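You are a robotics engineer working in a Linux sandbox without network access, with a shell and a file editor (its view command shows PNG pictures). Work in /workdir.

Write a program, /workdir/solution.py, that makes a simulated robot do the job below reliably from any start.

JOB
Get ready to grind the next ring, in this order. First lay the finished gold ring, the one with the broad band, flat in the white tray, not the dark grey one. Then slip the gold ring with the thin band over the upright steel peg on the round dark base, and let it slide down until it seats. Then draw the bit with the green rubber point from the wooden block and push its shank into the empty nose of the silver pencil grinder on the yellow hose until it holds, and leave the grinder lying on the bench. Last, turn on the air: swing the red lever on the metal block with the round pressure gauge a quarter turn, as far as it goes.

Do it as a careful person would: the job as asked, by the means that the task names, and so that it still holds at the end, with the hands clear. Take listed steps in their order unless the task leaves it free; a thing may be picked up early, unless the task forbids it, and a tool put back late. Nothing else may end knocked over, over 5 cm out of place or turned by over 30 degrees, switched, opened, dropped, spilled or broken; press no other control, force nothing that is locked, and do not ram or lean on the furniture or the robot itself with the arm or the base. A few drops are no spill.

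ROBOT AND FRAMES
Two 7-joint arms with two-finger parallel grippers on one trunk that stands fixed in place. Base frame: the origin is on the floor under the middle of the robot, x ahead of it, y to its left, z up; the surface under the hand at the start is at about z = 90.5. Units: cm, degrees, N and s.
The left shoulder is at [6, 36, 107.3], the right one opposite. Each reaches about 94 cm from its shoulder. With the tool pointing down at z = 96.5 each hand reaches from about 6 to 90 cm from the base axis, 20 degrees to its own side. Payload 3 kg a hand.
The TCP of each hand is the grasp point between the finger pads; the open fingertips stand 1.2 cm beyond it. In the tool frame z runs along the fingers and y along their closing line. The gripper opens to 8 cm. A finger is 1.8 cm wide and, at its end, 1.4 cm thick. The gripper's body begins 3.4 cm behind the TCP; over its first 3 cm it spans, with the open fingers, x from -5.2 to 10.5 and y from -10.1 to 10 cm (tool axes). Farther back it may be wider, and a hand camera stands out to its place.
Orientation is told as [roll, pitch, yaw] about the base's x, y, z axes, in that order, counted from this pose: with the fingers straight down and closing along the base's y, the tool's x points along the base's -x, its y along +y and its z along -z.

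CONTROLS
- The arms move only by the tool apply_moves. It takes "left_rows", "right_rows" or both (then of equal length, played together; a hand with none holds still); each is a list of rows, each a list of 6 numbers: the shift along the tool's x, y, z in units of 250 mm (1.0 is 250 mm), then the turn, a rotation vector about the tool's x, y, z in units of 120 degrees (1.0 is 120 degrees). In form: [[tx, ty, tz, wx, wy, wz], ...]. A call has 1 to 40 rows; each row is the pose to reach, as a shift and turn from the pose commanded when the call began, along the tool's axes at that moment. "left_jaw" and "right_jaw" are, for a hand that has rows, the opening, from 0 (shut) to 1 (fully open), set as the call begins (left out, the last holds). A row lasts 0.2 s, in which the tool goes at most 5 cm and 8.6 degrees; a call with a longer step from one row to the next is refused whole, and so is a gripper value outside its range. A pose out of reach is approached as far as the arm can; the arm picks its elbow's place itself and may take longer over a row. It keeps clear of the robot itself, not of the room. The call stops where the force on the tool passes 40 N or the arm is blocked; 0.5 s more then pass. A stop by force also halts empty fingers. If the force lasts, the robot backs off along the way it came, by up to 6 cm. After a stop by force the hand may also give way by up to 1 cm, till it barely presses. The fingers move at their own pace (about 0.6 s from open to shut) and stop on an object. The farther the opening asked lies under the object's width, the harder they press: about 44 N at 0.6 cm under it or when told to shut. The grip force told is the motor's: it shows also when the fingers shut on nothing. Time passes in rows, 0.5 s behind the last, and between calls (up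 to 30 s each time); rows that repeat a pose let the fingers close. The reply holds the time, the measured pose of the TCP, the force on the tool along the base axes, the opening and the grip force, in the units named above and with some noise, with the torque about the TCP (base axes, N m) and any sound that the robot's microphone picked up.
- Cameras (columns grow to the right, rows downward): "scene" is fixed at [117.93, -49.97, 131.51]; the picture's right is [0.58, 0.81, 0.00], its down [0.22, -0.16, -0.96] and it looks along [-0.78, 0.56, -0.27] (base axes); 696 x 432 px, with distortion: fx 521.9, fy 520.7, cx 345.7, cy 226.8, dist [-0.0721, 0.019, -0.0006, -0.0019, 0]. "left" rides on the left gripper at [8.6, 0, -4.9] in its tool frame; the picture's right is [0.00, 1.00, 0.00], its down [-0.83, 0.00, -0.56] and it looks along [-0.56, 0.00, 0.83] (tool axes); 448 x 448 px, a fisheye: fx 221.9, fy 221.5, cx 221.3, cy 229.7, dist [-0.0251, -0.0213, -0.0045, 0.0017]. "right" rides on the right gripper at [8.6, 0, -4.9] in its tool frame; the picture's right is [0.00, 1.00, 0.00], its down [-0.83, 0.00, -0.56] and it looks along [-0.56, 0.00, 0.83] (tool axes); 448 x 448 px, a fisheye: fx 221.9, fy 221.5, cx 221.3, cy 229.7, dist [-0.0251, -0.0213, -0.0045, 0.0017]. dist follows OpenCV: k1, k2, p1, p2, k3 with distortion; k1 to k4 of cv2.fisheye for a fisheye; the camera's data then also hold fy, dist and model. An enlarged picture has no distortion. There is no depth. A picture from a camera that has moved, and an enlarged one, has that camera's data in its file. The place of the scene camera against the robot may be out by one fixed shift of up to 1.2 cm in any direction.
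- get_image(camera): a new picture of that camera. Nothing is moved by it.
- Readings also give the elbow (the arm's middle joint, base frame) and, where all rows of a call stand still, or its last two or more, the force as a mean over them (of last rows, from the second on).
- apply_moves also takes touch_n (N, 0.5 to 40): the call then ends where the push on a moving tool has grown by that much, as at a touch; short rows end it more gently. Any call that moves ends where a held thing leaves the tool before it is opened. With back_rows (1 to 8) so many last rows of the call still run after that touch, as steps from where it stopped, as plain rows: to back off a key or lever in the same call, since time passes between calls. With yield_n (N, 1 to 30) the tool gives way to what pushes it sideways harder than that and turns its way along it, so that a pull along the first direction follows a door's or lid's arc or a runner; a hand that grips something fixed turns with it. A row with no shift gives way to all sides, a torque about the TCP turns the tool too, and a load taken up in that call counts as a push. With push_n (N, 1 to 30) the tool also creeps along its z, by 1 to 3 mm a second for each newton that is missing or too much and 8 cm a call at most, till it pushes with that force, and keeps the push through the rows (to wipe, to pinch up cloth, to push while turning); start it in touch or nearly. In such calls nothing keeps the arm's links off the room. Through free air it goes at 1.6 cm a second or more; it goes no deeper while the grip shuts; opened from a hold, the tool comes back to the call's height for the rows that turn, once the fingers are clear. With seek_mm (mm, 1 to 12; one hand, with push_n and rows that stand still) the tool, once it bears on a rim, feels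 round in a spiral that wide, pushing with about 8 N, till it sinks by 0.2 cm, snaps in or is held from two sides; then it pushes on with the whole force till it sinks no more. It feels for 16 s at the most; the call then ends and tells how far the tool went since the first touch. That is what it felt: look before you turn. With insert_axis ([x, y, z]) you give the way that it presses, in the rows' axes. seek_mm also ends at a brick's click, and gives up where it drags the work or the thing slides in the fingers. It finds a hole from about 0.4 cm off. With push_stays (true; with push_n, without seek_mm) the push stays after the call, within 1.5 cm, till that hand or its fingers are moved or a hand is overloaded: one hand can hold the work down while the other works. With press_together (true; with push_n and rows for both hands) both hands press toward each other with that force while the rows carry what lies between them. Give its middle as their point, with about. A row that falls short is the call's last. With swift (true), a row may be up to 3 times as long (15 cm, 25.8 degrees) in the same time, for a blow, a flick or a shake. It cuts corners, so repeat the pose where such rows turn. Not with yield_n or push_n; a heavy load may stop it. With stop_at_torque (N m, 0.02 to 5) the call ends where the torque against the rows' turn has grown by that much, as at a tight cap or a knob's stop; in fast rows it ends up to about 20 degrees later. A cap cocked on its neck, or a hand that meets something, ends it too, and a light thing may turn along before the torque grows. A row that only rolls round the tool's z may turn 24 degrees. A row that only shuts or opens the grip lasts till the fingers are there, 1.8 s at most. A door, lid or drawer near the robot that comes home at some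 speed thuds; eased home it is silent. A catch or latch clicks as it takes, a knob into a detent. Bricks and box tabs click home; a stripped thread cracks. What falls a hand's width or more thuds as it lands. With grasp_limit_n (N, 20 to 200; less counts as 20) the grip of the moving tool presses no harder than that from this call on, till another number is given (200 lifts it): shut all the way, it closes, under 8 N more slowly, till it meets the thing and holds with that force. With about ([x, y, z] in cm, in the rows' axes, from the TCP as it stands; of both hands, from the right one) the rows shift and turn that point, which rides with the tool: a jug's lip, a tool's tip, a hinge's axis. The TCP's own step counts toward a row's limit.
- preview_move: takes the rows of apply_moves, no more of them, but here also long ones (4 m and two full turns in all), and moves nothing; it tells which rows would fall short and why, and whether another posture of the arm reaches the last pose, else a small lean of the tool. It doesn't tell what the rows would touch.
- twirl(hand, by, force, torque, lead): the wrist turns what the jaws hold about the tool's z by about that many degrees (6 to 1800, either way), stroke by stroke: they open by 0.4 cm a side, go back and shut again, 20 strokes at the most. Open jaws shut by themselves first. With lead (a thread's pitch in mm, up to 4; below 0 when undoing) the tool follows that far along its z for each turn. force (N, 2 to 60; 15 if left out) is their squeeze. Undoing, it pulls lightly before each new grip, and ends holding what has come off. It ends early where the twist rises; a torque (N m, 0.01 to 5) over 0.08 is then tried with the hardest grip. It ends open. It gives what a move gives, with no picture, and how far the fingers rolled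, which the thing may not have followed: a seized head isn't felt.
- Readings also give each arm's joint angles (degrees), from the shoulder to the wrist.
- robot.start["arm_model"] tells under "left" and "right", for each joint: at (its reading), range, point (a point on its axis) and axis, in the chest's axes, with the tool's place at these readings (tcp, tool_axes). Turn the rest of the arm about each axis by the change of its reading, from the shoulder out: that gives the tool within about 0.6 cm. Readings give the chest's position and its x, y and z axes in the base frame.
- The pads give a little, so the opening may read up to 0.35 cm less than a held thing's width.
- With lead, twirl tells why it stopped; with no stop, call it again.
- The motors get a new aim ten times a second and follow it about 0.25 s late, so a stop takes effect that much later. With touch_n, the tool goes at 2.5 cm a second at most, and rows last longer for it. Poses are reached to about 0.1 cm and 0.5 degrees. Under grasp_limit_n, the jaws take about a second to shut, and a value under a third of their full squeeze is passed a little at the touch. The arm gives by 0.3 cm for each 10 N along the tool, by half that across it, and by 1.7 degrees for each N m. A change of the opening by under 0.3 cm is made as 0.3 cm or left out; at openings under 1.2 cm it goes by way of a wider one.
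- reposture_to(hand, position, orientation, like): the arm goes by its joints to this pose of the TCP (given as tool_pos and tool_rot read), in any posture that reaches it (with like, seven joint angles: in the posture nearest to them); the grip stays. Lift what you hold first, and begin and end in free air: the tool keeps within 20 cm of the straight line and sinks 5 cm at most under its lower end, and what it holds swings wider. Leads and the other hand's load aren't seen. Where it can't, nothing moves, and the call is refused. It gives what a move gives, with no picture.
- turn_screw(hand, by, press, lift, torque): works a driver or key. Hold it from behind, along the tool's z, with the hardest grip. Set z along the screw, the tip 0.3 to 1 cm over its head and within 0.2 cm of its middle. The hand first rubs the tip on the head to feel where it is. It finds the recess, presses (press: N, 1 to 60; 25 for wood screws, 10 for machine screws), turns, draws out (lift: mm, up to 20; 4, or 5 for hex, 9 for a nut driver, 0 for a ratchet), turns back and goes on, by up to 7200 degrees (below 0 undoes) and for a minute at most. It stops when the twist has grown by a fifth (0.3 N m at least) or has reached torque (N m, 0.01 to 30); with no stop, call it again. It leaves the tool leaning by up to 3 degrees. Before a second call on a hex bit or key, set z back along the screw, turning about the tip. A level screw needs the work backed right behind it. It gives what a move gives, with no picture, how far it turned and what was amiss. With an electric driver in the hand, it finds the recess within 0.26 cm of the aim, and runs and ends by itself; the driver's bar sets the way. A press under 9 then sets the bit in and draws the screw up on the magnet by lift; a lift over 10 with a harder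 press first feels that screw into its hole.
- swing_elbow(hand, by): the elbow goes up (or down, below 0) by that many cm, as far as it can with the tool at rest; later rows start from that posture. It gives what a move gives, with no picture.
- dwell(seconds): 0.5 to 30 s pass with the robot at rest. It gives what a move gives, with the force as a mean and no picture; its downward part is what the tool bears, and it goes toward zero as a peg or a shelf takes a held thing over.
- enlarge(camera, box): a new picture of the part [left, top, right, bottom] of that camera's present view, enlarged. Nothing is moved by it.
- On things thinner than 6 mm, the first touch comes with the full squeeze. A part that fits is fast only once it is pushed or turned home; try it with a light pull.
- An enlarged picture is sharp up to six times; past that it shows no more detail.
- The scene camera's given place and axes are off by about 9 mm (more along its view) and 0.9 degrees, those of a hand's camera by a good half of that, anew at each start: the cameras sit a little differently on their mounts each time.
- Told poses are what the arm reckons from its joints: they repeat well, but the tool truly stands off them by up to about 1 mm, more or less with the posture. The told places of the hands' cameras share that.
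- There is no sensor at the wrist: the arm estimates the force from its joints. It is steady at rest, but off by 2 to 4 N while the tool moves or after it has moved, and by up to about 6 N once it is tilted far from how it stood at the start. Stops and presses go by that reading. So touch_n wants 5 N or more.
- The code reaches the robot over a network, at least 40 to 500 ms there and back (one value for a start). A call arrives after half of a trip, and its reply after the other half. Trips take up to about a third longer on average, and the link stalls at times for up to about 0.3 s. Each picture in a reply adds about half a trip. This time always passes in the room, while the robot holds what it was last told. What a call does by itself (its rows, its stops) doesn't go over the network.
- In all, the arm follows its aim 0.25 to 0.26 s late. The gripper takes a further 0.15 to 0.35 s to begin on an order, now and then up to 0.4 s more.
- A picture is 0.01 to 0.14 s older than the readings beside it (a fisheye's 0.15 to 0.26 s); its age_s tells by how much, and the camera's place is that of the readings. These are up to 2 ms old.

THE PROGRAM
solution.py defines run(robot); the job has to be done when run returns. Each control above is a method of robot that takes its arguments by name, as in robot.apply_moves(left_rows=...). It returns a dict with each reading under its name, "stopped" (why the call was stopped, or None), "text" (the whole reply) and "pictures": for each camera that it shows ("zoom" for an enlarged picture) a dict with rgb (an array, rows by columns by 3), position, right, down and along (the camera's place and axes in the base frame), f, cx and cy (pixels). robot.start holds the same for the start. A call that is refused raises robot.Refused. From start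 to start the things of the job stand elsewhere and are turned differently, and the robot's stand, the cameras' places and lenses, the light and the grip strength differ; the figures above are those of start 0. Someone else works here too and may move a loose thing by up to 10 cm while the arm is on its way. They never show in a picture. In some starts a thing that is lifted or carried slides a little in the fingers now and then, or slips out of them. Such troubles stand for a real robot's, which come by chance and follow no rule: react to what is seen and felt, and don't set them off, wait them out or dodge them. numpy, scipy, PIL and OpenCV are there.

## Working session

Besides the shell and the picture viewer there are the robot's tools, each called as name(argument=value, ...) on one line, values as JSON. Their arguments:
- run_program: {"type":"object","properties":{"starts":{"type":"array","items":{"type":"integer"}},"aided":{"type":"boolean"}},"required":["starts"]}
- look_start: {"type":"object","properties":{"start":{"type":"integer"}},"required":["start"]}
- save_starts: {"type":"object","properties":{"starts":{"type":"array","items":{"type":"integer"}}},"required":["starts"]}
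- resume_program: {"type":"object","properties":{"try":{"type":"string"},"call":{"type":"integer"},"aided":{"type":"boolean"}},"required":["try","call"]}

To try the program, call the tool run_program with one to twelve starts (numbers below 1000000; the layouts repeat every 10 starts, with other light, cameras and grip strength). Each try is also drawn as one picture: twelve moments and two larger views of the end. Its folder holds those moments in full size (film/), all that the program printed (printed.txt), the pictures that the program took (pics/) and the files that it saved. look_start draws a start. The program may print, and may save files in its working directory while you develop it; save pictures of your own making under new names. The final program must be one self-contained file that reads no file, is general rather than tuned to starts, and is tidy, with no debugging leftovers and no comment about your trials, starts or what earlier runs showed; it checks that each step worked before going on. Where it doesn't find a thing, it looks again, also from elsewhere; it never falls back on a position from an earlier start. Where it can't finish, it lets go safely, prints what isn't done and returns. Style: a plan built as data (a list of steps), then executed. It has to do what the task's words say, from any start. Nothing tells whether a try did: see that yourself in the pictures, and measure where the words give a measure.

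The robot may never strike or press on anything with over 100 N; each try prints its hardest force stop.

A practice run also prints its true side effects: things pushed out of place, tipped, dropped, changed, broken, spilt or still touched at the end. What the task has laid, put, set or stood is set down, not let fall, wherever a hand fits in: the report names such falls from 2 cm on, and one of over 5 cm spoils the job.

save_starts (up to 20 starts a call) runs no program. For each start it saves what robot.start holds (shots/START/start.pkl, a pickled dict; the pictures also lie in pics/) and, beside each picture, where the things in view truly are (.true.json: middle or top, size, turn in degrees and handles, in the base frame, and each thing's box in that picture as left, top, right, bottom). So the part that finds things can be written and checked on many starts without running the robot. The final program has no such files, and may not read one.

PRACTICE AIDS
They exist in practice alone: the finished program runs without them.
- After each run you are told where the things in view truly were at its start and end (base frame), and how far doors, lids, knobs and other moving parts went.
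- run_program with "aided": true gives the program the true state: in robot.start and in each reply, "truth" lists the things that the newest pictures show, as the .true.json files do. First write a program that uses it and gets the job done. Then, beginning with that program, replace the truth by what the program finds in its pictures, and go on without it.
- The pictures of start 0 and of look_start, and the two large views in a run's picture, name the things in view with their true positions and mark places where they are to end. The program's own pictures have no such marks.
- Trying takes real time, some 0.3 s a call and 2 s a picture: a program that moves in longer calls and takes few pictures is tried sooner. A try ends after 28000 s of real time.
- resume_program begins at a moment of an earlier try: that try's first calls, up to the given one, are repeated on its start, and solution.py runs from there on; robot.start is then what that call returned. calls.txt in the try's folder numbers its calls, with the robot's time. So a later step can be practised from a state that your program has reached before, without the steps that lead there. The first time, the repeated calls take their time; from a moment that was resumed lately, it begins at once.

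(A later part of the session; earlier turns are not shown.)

```bash
cd /workdir; cat src/45_measure.py src/30_fit.py
```

```text
# ---------------------------------------------------------------- measuring the things
# Each of these starts from a guess, and gives None where the pictures don't show the thing near it.

Ring = namedtuple("Ring", "middle axis band")
Rod = namedtuple("Rod", "tip axis")
Placed = namedtuple("Placed", "place yaw")


def pixels_for(length, view, point):
    return length * view.focal[0] / np.linalg.norm(point - view.eye)


def best_of(fits, enough, plenty=0.97):
    """The best supported of these (result, support) pairs, if it has enough; the first with plenty ends the search."""
    best, most = None, enough
    for result, support in fits:
        if support > most:
            best, most = result, support
        if most > plenty:
            break
    return best


def around(point, step):
    """A point and its neighbours on the level, nearest first."""
    shifts = sorted(((x, y, 0) for x in (0, -1, 1) for y in (0, -1, 1)), key=np.linalg.norm)
    return point + step * np.array(shifts)


def measure_ring(view, feet, axis=UP, hidden=(), shift=0.3, rise=0.15, tilt=0.02):
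    """The gold ring whose lower face lies about at one of these places."""
    def ring(x):
        return Ring(x[:3] + axis * x[3] / 2, tilted(axis, x[4:]), x[3])

    def fit(foot):
        x = [*foot, BROAD_BAND, 0, 0]
        for reach in (0.6 * max(shift, rise), 0.08):
            x, support = fit_outline(lambda x: [(ring_sections(*ring(x)), "gold"), *hidden], x,
                                     [shift, shift, rise, 0.05, tilt, tilt], [view], pixels_for(reach, view, foot))
        return ring(x), support

    return best_of(map(fit, feet), 0.6)


def same_band(ring, band):
    return abs(ring.band - band) < abs(ring.band - (BROAD_BAND + THIN_BAND - band))


def stub_heading(view, ring):
    """Which way the ring's casting stub points; if it doesn't show beside the band, it is in line with the view."""
    headings = np.arange(0, 360, 4)
    points = ring.middle + np.array([[along(h) * radius for radius in (1.08, 1.12, 1.16)] for h in headings])
    band = grown(silhouette(view, ring_sections(*ring)), 3).astype(np.float32)
    gold = (view.tint("gold", points) * (1 - lookup(band, view.project(points)))).mean(1)
    score = gold + np.roll(gold, 1)
    return float(headings[score.argmax()]) if score.max() > 0.5 else heading(ring.middle - view.eye)


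def measure_peg(view, foot, hidden):
    return best_of((fit_outline(lambda x: [*peg_parts(x), *hidden], start, [0.7, 0.7, 0.2], [view],
                                pixels_for(0.5, view, foot)) for start in around(foot, 1.5)[:5]), 0.7)


def measure_tray(view, foot, yaw):
    x = best_of((fit_outline(lambda x: tray_parts(x[:3], x[3]), [*start, yaw], [0.6, 0.6, 0.04, 4], [view],
                             pixels_for(0.5, view, foot)) for start in around(foot, 1.6)), 0.85)
    return None if x is None else Placed(x[:3], x[3])


def green_spot(views):
    """Where the rays to the largest green patch of each picture cross."""
    squares, sums = np.zeros((3, 3)), np.zeros(3)
    for view in views:
        green = shrunk(tint("green", tones(blur(view.rgb, 1.5)) - view.cast) > 0.6, 2)
        count, _, stats, middles = cv2.connectedComponentsWithStats(np.uint8(green))
        if count < 2:
            return None
        ray = view.rays(middles[1 + stats[1:, cv2.CC_STAT_AREA].argmax()])
        square = np.eye(3) - np.outer(ray, ray)
        squares, sums = squares + square, sums + square @ view.eye
    return np.linalg.solve(squares, sums)


def measure_bit(views, middle, axes, length, shift, tilt):
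    """The bit whose green head lies about at `middle`, with `length` of it in sight about along one of these axes."""
    def fit(axis):
        x, support = fit_outline(lambda x: bit_parts(x[:3], tilted(axis, x[3:]), length),
                                 [*(middle - axis * 0.95), 0, 0], [shift] * 3 + list(tilt), views,
                                 pixels_for(max(shift, 0.2), views[0], middle))
        return Rod(x[:3], tilted(axis, x[3:])), support

    return best_of(map(fit, axes), 0.6)


def window(image, rows, columns, cell):
    """For each pixel, the mean over a box that reaches so far from it (cm, from and to) along rows and columns."""
    reach = int(np.abs([rows, columns]).max() / cell) + 1
    steps = np.arange(-reach, reach + 1) * cell
    kernel = np.outer(*[(steps >= low - cell / 2) & (steps <= high + cell / 2) for low, high in (rows, columns)])
    return cv2.filter2D(image, -1, np.float32(kernel / kernel.sum()), borderType=cv2.BORDER_REPLICATE)


def bit_marks(view, bit):
    """Rays to the point, the shoulder and the shank's end of a bit that lies about like this one, if they show."""
    cell = 0.0125
    lengths, widths = np.arange(-1.2, 5.6, cell), np.arange(-0.5, 0.5, cell)
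    strip = bit.tip + lengths[:, None, None] * bit.axis + widths[:, None] * SIDEWAYS

    def mean(image, rows, columns):
        return window(image, rows, columns, cell)

    green = view.tint("green", strip)
    step = mean(green, (0, 0.15), (-0.05, 0.05)) - mean(green, (-0.15, 0), (-0.05, 0.05))
    head = [mean(green, (0.2, 1.4), (-0.2, 0.2)) - mean(green, (-0.8, -0.1), (-0.1, 0.1)) + step,
            mean(green, (-1.0, -0.2), (-0.3, 0.3)) - step]
    point, shoulder = (np.unravel_index(score.argmax(), score.shape) for score in head)

    # The shank is smooth from the shoulder on, so the first edge across it is its end, whatever lies behind.
    slopes = np.linalg.norm(np.gradient(blur(tones(view.sample(strip)[0]), 1.5), axis=(0, 1)), axis=-1)
    crosswise, lengthwise = np.log1p(np.minimum(slopes, 0.06) / 0.01)
    flanks = sum(weight * mean(lengthwise, (0.3, 2.0), (at - 0.01, at + 0.01))[shoulder[0]]
                 for at, weight in ((-0.22, -1), (-0.14, 1), (0.14, 1), (0.22, -1)))
    column = np.where(np.abs(widths - widths[shoulder[1]]) < 0.12, flanks, -9).argmax()
    edges = mean(crosswise, (0, 0), (-0.1, 0.1))[:, column]
    rows = np.flatnonzero(np.abs(lengths - lengths[point[0]] - BIT_LENGTH) < 0.5)
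    firsts = np.array([edges[row] - edges[row - 60:row - 7].max() for row in rows])
    if min(score.max() for score in head) < 1.2 or firsts.max(initial=0) < 0.5:
        return None
    return unit([strip[point], strip[shoulder], strip[rows[firsts.argmax()], column]] - view.eye)


def measure_held_bit(view, bit):
    """The bit between the fingers; it and the view are in the tool's frame. The pads hide the head's sides, so the
    bit's length has to tell how far it is from the camera."""
    rays, slant = bit_marks(view, bit), np.degrees(np.arctan2(bit.axis[0], bit.axis[2]))
    if rays is None:
        return None

    def misses(x):
        outward, _, axis = spin(SIDEWAYS, x[3]).T
        radii = [-0.095, 0.31, 0.15] * np.sign(rays @ axis)
        rims = x[:3] + np.outer([0, BIT_HEAD, BIT_LENGTH], axis) + np.outer(radii, outward)
        off = np.cross(rims - view.eye, rays) / [[0.015], [0.04], [0.015]]
        return np.r_[off[:, 1], off[2, [0, 2]], (x[3] - slant) / 4, (x[:3] - bit.tip) @ outward / 0.12]

    fit = least_squares(misses, [*bit.tip, slant])
    return Rod(fit.x[:3], spin(SIDEWAYS, fit.x[3])[:, 2]) if fit.cost < 8 else None


def measure_grinder(view, tip, yaw):
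    """The lying grinder's nose. Of the guess, the place where the hose begins is the surest part."""
    def nose(x):
        axis = tilted(along(yaw), x[3:])
        return Rod(tip + spin(UP, yaw) @ x[:3] + 14.9 * (axis - along(yaw)), axis)

    def fit(aside, turn):
        x, support = fit_outline(lambda x: grinder_parts(*nose(x)), [0, aside, 0, turn, 0], [0.25, 0.4, 0.15, 0.04, 0.015],
                                 [view], pixels_for(0.3, view, tip))
        return nose(x), support

    return best_of((fit(aside, turn) for aside in (0, 0.5, -0.5) for turn in (0, 0.05, -0.05)), 0.7, plenty=0.9)


def measure_nose(view, guesses):
    def fit(nose):
        order = 1 if (view.eye - nose.tip) @ nose.axis > 0 else -1
        x, support = fit_outline(lambda x: nose_parts(x[:3], tilted(nose.axis, x[3:]))[::order], [*nose.tip, 0, 0],
                                 [0.3, 0.3, 0.3, 0.04, 0.04], [view], pixels_for(0.22, view, nose.tip))
        return Rod(x[:3], tilted(nose.axis, x[3:])), support

    return best_of(map(fit, guesses), 0.55)


def bare_shank(view, nose):
    """How much shank shows between the nose and a green head in line with it."""
    lengths, side = np.arange(0.2, 3.0, 0.02), unit(np.cross(nose.axis, nose.tip - view.eye))
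    line = nose.tip + lengths[:, None, None] * nose.axis + np.linspace(-0.15, 0.15, 5)[:, None] * side
    running = np.cumsum(view.tint("green", line).mean(1) - 0.5)
    return lengths[running.argmin()] if running[running.argmin():].max() - running.min() > 8 else np.inf


def measure_lever(view, middle, yaw):
    """The lever's pivot, told by the bare screw on it, and the way it points from there."""
    x, support = fit_outline(lambda x: lever_parts(x[:3], x[3]), [*middle, yaw], [0.7, 0.7, 0.2, 6], [view],
                             pixels_for(0.6, view, middle))
    ends = [Placed(x[:3] - along(way) * 2.1, way) for way in (x[3], x[3] + 180)]
    reds = [view.tint("red", Plan(end.place, 0.2, 0.05, x[2] + 0.3).points).mean() for end in ends]
    return ends[int(np.argmin(reds))] if support > 0.75 and abs(reds[0] - reds[1]) > 0.2 else None


# ---------------------------------------------------------------- fitting a shape's outline to pictures
# A shape is a function from its parameters to a list of parts (sections, colour). The sections are an array of
# cross-sections, each a ring of points; what lies between two neighbours is convex. The colour is one of tint's
# names, "steel" for a part known by its edges alone, or None for a part that only hides those before it in the list.

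def hulls(pixels):
    """For each two neighbouring sections, the indices of their outline's corners among all the part's points."""
    count = pixels.shape[1]
    return [cv2.convexHull(pixels[k:k + 2].reshape(-1, 2).astype(np.float32), returnPoints=False)[:, 0] + k * count
            for k in range(len(pixels) - 1)]


def silhouette(view, sections):
    pixels = np.clip(view.project(sections), -2000, 2000)
    mask = np.zeros(view.rgb.shape[:2], np.uint8)
    for hull in hulls(pixels):
        cv2.fillConvexPoly(mask, np.round(pixels.reshape(-1, 2)[hull] * 16).astype(np.int32), 1, shift=4)
    return mask > 0


def lookup(image, pixels):
    pixels = np.atleast_3d(pixels.T).T.astype(np.float32)
    return cv2.remap(image, pixels[..., 0], pixels[..., 1], cv2.INTER_LINEAR)


class Outline:
    """Evenly spaced points on the visible outline of one part in one view."""

    def __init__(self, view, parts, number, spacing=5.0):
        self.view, self.number, self.colour = view, number, parts[number][1]
        pixels = view.project(parts[number][0])
        flat, corners = pixels.reshape(-1, 2), hulls(pixels)
        first, last = np.concatenate(corners), np.concatenate([np.roll(hull, -1) for hull in corners])
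        lengths = np.clip(np.linalg.norm(flat[last] - flat[first], axis=1), 1e-6, 600)
        ends = np.cumsum(lengths)
        marks = np.arange(0, ends[-1], spacing)
        side = np.searchsorted(ends, marks, "right")
        first, last, share = first[side], last[side], 1 - ((ends[side] - marks) / lengths[side])[:, None]
        points = flat[first] * (1 - share) + flat[last] * share
        normals = unit((flat[last] - flat[first])[:, ::-1] * [1, -1] + 1e-9)
        own = silhouette(view, parts[number][0]).astype(np.float32)
        free = (lookup(own, points + 1.8 * normals)[0] < 0.5) & view.shows(points, 4)
        for sections, _ in parts[number + 1:]:
            free &= lookup(grown(silhouette(view, sections), 3).astype(np.float32), points)[0] < 0.5
        self.first, self.last, self.share, self.normals = first[free], last[free], share[free], normals[free]

    def pixels(self, parts):
        points = parts[self.number][0].reshape(-1, 3)
        return self.view.project(points[self.first] * (1 - self.share) + points[self.last] * self.share)

    def steps(self, pixels, scale):
        """How much the part's colour, and the brightness, change across the outline at these pixels."""
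        slopes = lookup(self.view.slopes(self.colour, scale), pixels)
        rise = slopes[..., :2] * self.normals[:, :1] + slopes[..., 2:] * self.normals[:, 1:]
        return -rise[..., 0], np.abs(rise[..., 1])

    def strength(self, pixels, scale):
        colour, light = self.steps(pixels, scale)
        if self.colour == "steel":
            return np.log1p(np.minimum(light, 0.8) / 0.1)
        return 1.6 * np.log1p(np.maximum(colour, 0) / 0.3) + 0.4 * np.log1p(np.minimum(light, 0.8) / 0.1)


def fit_outline(shape, start, spread, views, coarsest=12.0):
    """The parameters, near `start` by about `spread`, whose outline lies best on the pictures' edges, and the share
    of the outline that has an edge under it. The search narrows from `coarsest` pixels to a fraction of one."""
    start, spread = np.array(start, float), np.array(spread, float)
    best, chance = start, np.random.default_rng(0)
    for width in np.geomspace(coarsest, 0.6, 7):
        parts = shape(best)
        outlines = [Outline(view, parts, k) for view in views for k, (_, colour) in enumerate(parts) if colour]
        outlines = [outline for outline in outlines if len(outline.normals)]
        if sum(len(outline.normals) for outline in outlines) < 12:
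            return best, 0.0
        nudged = [shape(best + nudge) for nudge in np.diag(spread * 0.01)]
        pixels = [outline.pixels(parts) for outline in outlines]
        motion = [np.stack([o.pixels(n) - p for n in nudged]) * 100 for o, p in zip(outlines, pixels)]
        outward = np.concatenate([(m * o.normals).sum(-1) for m, o in zip(motion, outlines)], 1)
        stiffness = outward @ outward.T / outward.shape[1] / width ** 2 + np.eye(len(start))
        tries = chance.multivariate_normal(np.zeros(len(start)), np.linalg.inv(stiffness), 1200) * 0.8
        scale = max(0.8, round(0.35 * width))
        score = sum(o.strength(p + np.tensordot(tries, m, 1), scale).sum(1) for o, p, m in zip(outlines, pixels, motion))
        score = 150 * score / outward.shape[1] - 0.5 * ((tries + (best - start) / spread) ** 2).sum(1)
        weights = np.exp(score - score.max())
        best = best + spread * (weights @ tries) / weights.sum()
    backed = []
    for outline in outlines:
        near = outline.pixels(shape(best)) + np.arange(-2, 3)[:, None, None] * outline.normals
        colour, light = outline.steps(near, 1)
        backed.append((light > 0.08 if outline.colour == "steel" else colour > 0.2).any(0))
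    return best, float(np.concatenate(backed).mean())
```

```bash
cd /workdir; cat src/10_view.py src/20_calib.py
```

```text
# ---------------------------------------------------------------- geometry

SIDEWAYS, UP = np.array([0.0, 1.0, 0.0]), np.array([0.0, 0.0, 1.0])
FINGERS_DOWN = np.diag([-1.0, 1.0, -1.0])


def unit(v):
    v = np.asarray(v, float)
    return v / np.linalg.norm(v, axis=-1, keepdims=True)


def spin(axis, degrees):
    return Rotation.from_rotvec(unit(axis) * degrees, degrees=True).as_matrix()


def facing(yaw=0.0, lean=0.0, roll=0.0):
    """Tool axes with the fingers leaning `lean` degrees towards the heading `yaw`."""
    return Rotation.from_euler("xyz", [roll, -lean, yaw], degrees=True).as_matrix() @ FINGERS_DOWN


def heading(v):
    return float(np.degrees(np.arctan2(v[1], v[0])))


def along(yaw):
    return np.array([np.cos(np.radians(yaw)), np.sin(np.radians(yaw)), 0.0])


def wrap(degrees, period=360.0):
    return (degrees + period / 2) % period - period / 2


def angle_between(a, b):
    return float(np.degrees(np.arccos(np.clip(unit(a) @ unit(b), -1, 1))))


def across(axis):
    """Two unit vectors square to `axis` and to each other."""
    a = unit(np.cross(axis, UP if abs(axis[2]) < 0.9 else [1.0, 0.0, 0.0]))
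    return a, np.cross(axis, a)


def frame_of(first, second):
    """Axes whose x lies along `first` and whose y lies as near to `second` as it can."""
    third = unit(np.cross(first, second))
    return np.stack([unit(first), np.cross(third, unit(first)), third], 1)


def turn_onto(start, goal):
    """The least turn that brings one direction onto another."""
    return Rotation.align_vectors([goal], [start])[0].as_matrix()


def at_height(point, z):
    return np.array([point[0], point[1], z], float)


def apart(a, b):
    """Distance on the bench's plan."""
    return float(np.hypot(a[0] - b[0], a[1] - b[1]))


# ---------------------------------------------------------------- pictures

class View:
    """A picture with its camera; `mount` corrects the camera's told place and axes, `cast` is the bench's tone in it."""

    def __init__(self, picture, mount=None, cast=0.0):
        self.picture, self.cast, self._slopes = picture, cast, {}
        self.rgb = picture["rgb"]
        self.focal = np.array([picture["f"], picture.get("fy", picture["f"])], float)
        self.middle = np.array([picture["cx"], picture["cy"]], float)
        self.fisheye = picture["dist"] if picture.get("model") == "fisheye" else None
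        told = np.array([picture[k] for k in ("right", "down", "along")], float)
        mount = np.zeros(6) if mount is None else mount
        self.eye = np.array(picture["position"], float) + mount[:3] @ told
        self.axes = Rotation.from_rotvec(mount[3:], degrees=True).as_matrix() @ told

    def seen_from(self, place, axes):
        """The same view in the frame of a tool at this pose."""
        view = copy.copy(self)
        view.eye, view.axes = (self.eye - place) @ axes, self.axes @ axes
        return view

    def _stretch(self, angle):
        return np.polyval([*self.fisheye[::-1], 1.0], angle * angle)

    def project(self, points):
        local = (np.asarray(points, float) - self.eye) @ self.axes.T
        if self.fisheye is None:
            return local[..., :2] / np.maximum(local[..., 2:], 1e-6) * self.focal + self.middle
        side = np.maximum(np.hypot(local[..., 0], local[..., 1]), 1e-9)
        angle = np.minimum(np.arctan2(side, local[..., 2]), 1.4)
        return local[..., :2] * (angle * self._stretch(angle) / side)[..., None] * self.focal + self.middle

    def rays(self, pixels):
        flat = (np.asarray(pixels, float) - self.middle) / self.focal
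        if self.fisheye is None:
            return unit(np.concatenate([flat, np.ones_like(flat[..., :1])], -1) @ self.axes)
        bent = np.maximum(np.linalg.norm(flat, axis=-1, keepdims=True), 1e-9)
        angle = bent
        for _ in range(10):
            angle = bent / self._stretch(angle)
        return np.concatenate([flat * np.sin(angle) / bent, np.cos(angle)], -1) @ self.axes

    def on_level(self, pixels, z):
        """Where the rays through these pixels meet the level plane at height z."""
        rays = self.rays(pixels)
        return self.eye + rays * (z - self.eye[2]) / np.minimum(rays[..., 2:], -1e-3)

    def shows(self, pixels, margin=2):
        """Whether pixels lie in the picture; in a whole fisheye, also clear of the hand's own parts."""
        u, v = pixels[..., 0], pixels[..., 1]
        rows, columns = self.rgb.shape[:2]
        inside = (u >= margin) & (u < columns - margin) & (v >= margin) & (v < rows - margin)
        if self.fisheye is not None:
            radius = np.linalg.norm((pixels - self.middle) / self.focal, axis=-1)
            inside &= (radius < 0.97) & (v < self.middle[1] + 0.2 * self.focal[1])
        return inside

    def slopes(self, colour, scale):
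        """Slopes of a colour's tint and of the brightness, along rows, then columns; a clean step gives its height."""
        if (colour, scale) not in self._slopes:
            smooth = blur(np.dstack([tint(colour, tones(self.rgb) - self.cast), tones(self.rgb)[..., 2]]), scale)
            down, right = np.gradient(smooth, axis=(0, 1))
            self._slopes[colour, scale] = np.dstack([right, down]) * np.float32(2.5 * np.hypot(scale, 1))
        return self._slopes[colour, scale]

    def sample(self, points):
        """Colours at an array of points in the room, and which of them the picture shows."""
        pixels = self.project(points).astype(np.float32)
        colours = cv2.remap(self.rgb, pixels[..., 0], pixels[..., 1], cv2.INTER_CUBIC, borderMode=cv2.BORDER_REPLICATE)
        return colours, self.shows(pixels)

    def tint(self, colour, points):
        return tint(colour, tones(self.sample(points)[0]) - self.cast)


class Plan:
    """A level grid at height z, on which pictures are laid out as if seen from straight above."""

    def __init__(self, middle, half, cell, z):
        self.cell, self.z = cell, z
        half = np.broadcast_to(half, 2)
        self.corner = np.array(middle[:2], float) - half
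        self.shape = tuple(int(round(2 * h / cell)) + 1 for h in half)
        rows, columns = np.indices(self.shape)
        self.points = self.point(np.stack([columns, rows], -1))

    def point(self, pixels):
        xy = self.corner + np.asarray(pixels, float)[..., ::-1] * self.cell
        return np.concatenate([xy, np.full_like(xy[..., :1], self.z)], -1)

    def pixel(self, points):
        return ((np.asarray(points, float)[..., :2] - self.corner) / self.cell)[..., ::-1]

    def draw(self, view):
        return view.sample(self.points)


def blur(image, sigma):
    return cv2.GaussianBlur(np.asarray(image, np.float32), (0, 0), sigma)


def disc(radius):
    size = 2 * int(round(radius)) + 1
    return cv2.getStructuringElement(cv2.MORPH_ELLIPSE, (size, size))


def shrunk(mask, radius):
    return cv2.erode(mask.astype(np.uint8), disc(radius), borderValue=0) > 0


def grown(mask, radius):
    return cv2.dilate(mask.astype(np.uint8), disc(radius)) > 0


def ramp(values, low, high):
    return np.clip((values - low) / (high - low), 0, 1)


def tones(rgb):
    """Red over green, green over blue, and brightness, all as logarithms."""
    logs = np.log(np.asarray(rgb, np.float32) + 6)
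    return np.stack([logs[..., 0] - logs[..., 1], logs[..., 1] - logs[..., 2], logs.mean(-1)], -1)


def tint(name, tone):
    """How well each pixel fits a named colour, up to 1, from its tones less those of the bench."""
    red, yellow, light = np.moveaxis(np.float32(tone), -1, 0)
    if name == "gold":
        return ramp(red, 0.02, 0.17) * ramp(red, 0.6, 0.4) * ramp(yellow, 0.75, 0.5) * ramp(yellow, -0.06, 0.06)
    if name == "green":
        return ramp(red, -0.08, -0.5) * ramp(yellow, 0.0, 0.2)
    if name == "red":
        return ramp(red, 0.15, 0.8) * ramp(yellow, 0.4, 0.2)
    if name == "yellow":
        return ramp(yellow, 0.3, 0.9) * ramp(np.abs(red), 0.4, 0.25)
    if name == "white":
        return ramp(red - yellow, 0.0, 0.05) * ramp(np.hypot(red, yellow), 0.2, 0.14) * ramp(light, -0.8, -0.45)
    if name == "warm":
        return ramp(red, 0.0, 0.15)
    if name == "brown":
        return ramp(red, 0.22, 0.4)
    if name == "cold":
        return ramp(red, -0.15, -0.5)
    if name == "grey":
        return ramp(np.hypot(red, yellow), 0.3, 0.15)
    if name == "edge":
        return ramp(np.hypot(*np.gradient(light)), 0.02, 0.1)
    return ramp(light, -0.3, -1.3) * ramp(np.hypot(red, yellow), 0.7, 0.4)


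# ---------------------------------------------------------------- where a hand's camera really sits

def texture(plan, view):
    colours, shown = plan.draw(view)
    grey = tones(colours)[..., 2]
    return np.clip(blur(grey, 1.0) - blur(grey, 6.0), -0.12, 0.12), shown


def matched_marks(plan, views, reach):
    """Marks on the bench that several views share: rows of (mark, view, pixel column, pixel row)."""
    half = 14
    layers = [texture(plan, view) for view in views]
    usable = [shrunk(shown, half + reach + 2) for _, shown in layers]
    rows, mark = [], 0
    for first, (layer, _) in enumerate(layers):
        corners = cv2.goodFeaturesToTrack(layer, 120, 0.003, 14, mask=usable[first].astype(np.uint8), blockSize=11)
        for u, v in ([] if corners is None else corners[:, 0].astype(int)):
            patch = layer[v - half:v + half + 1, u - half:u + half + 1]
            seen = [(first, np.array([u, v], float))]
            for other, (image, _) in enumerate(layers):
                wide = half + reach
                window = image[max(v - wide, 0):v + wide + 1, max(u - wide, 0):u + wide + 1]
                if other == first or not usable[other][v, u] or window.shape != (2 * wide + 1,) * 2:
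                    continue
                score = cv2.matchTemplate(window, patch, cv2.TM_CCOEFF_NORMED)
                j, i = np.unravel_index(score.argmax(), score.shape)
                if score[j, i] > 0.8 and 0 < i < 2 * reach and 0 < j < 2 * reach:
                    offset = [i + peak_offset(score[j, i - 1:i + 2]), j + peak_offset(score[j - 1:j + 2, i])]
                    seen.append((other, np.array([u, v]) + offset - reach))
            if len(seen) > 2:
                rows += [(mark, k, *views[k].project(plan.point(pixel))) for k, pixel in seen]
                mark += 1
    return np.array(rows).reshape(-1, 4)


def peak_offset(three):
    bend = three[0] - 2 * three[1] + three[2]
    return 0.5 * (three[0] - three[2]) / bend if bend < 0 else 0.0


def fit_mount(pictures, middle):
    """The camera's shift and turn on its mount, and the bench's height, that make all pictures agree."""
    guess = np.r_[np.zeros(6), BENCH_Z]
    prior, spread = guess.copy(), np.array([0.7, 0.7, 1.2, 0.6, 0.6, 0.6, 0.3])
    for reach in (24, 10, 5):
        plan = Plan(middle, 22.0, 0.1, guess[6])
        rows = matched_marks(plan, [View(p, guess[:6]) for p in pictures], reach)
        require(len(rows) >= 60, "the bench shows too few marks")
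        marks, owners = rows[:, 0].astype(int), rows[:, 1].astype(int)
        counts = np.bincount(marks)

        def misses(x):
            spots = np.zeros((len(rows), 2))
            for k, picture in enumerate(pictures):
                spots[owners == k] = View(picture, x[:6]).on_level(rows[owners == k, 2:], x[6])[:, :2]
            means = np.stack([np.bincount(marks, spots[:, i]) / counts for i in (0, 1)], -1)
            return np.r_[(spots - means[marks]).ravel() / 0.03, (x - prior) / spread]

        for scale in (10.0, 3.0, 1.0):
            guess = least_squares(misses, guess, loss="cauchy", f_scale=scale).x
    require(np.median(np.abs(misses(guess))) < 3, "the pictures of the bench don't agree")
    return guess[:6], float(guess[6])


def bench_tone(views, middle):
    plan = Plan(middle, 8.0, 0.5, BENCH_Z)
    return np.median(np.concatenate([tones(colours[shown]) for colours, shown in map(plan.draw, views)]), 0)
```

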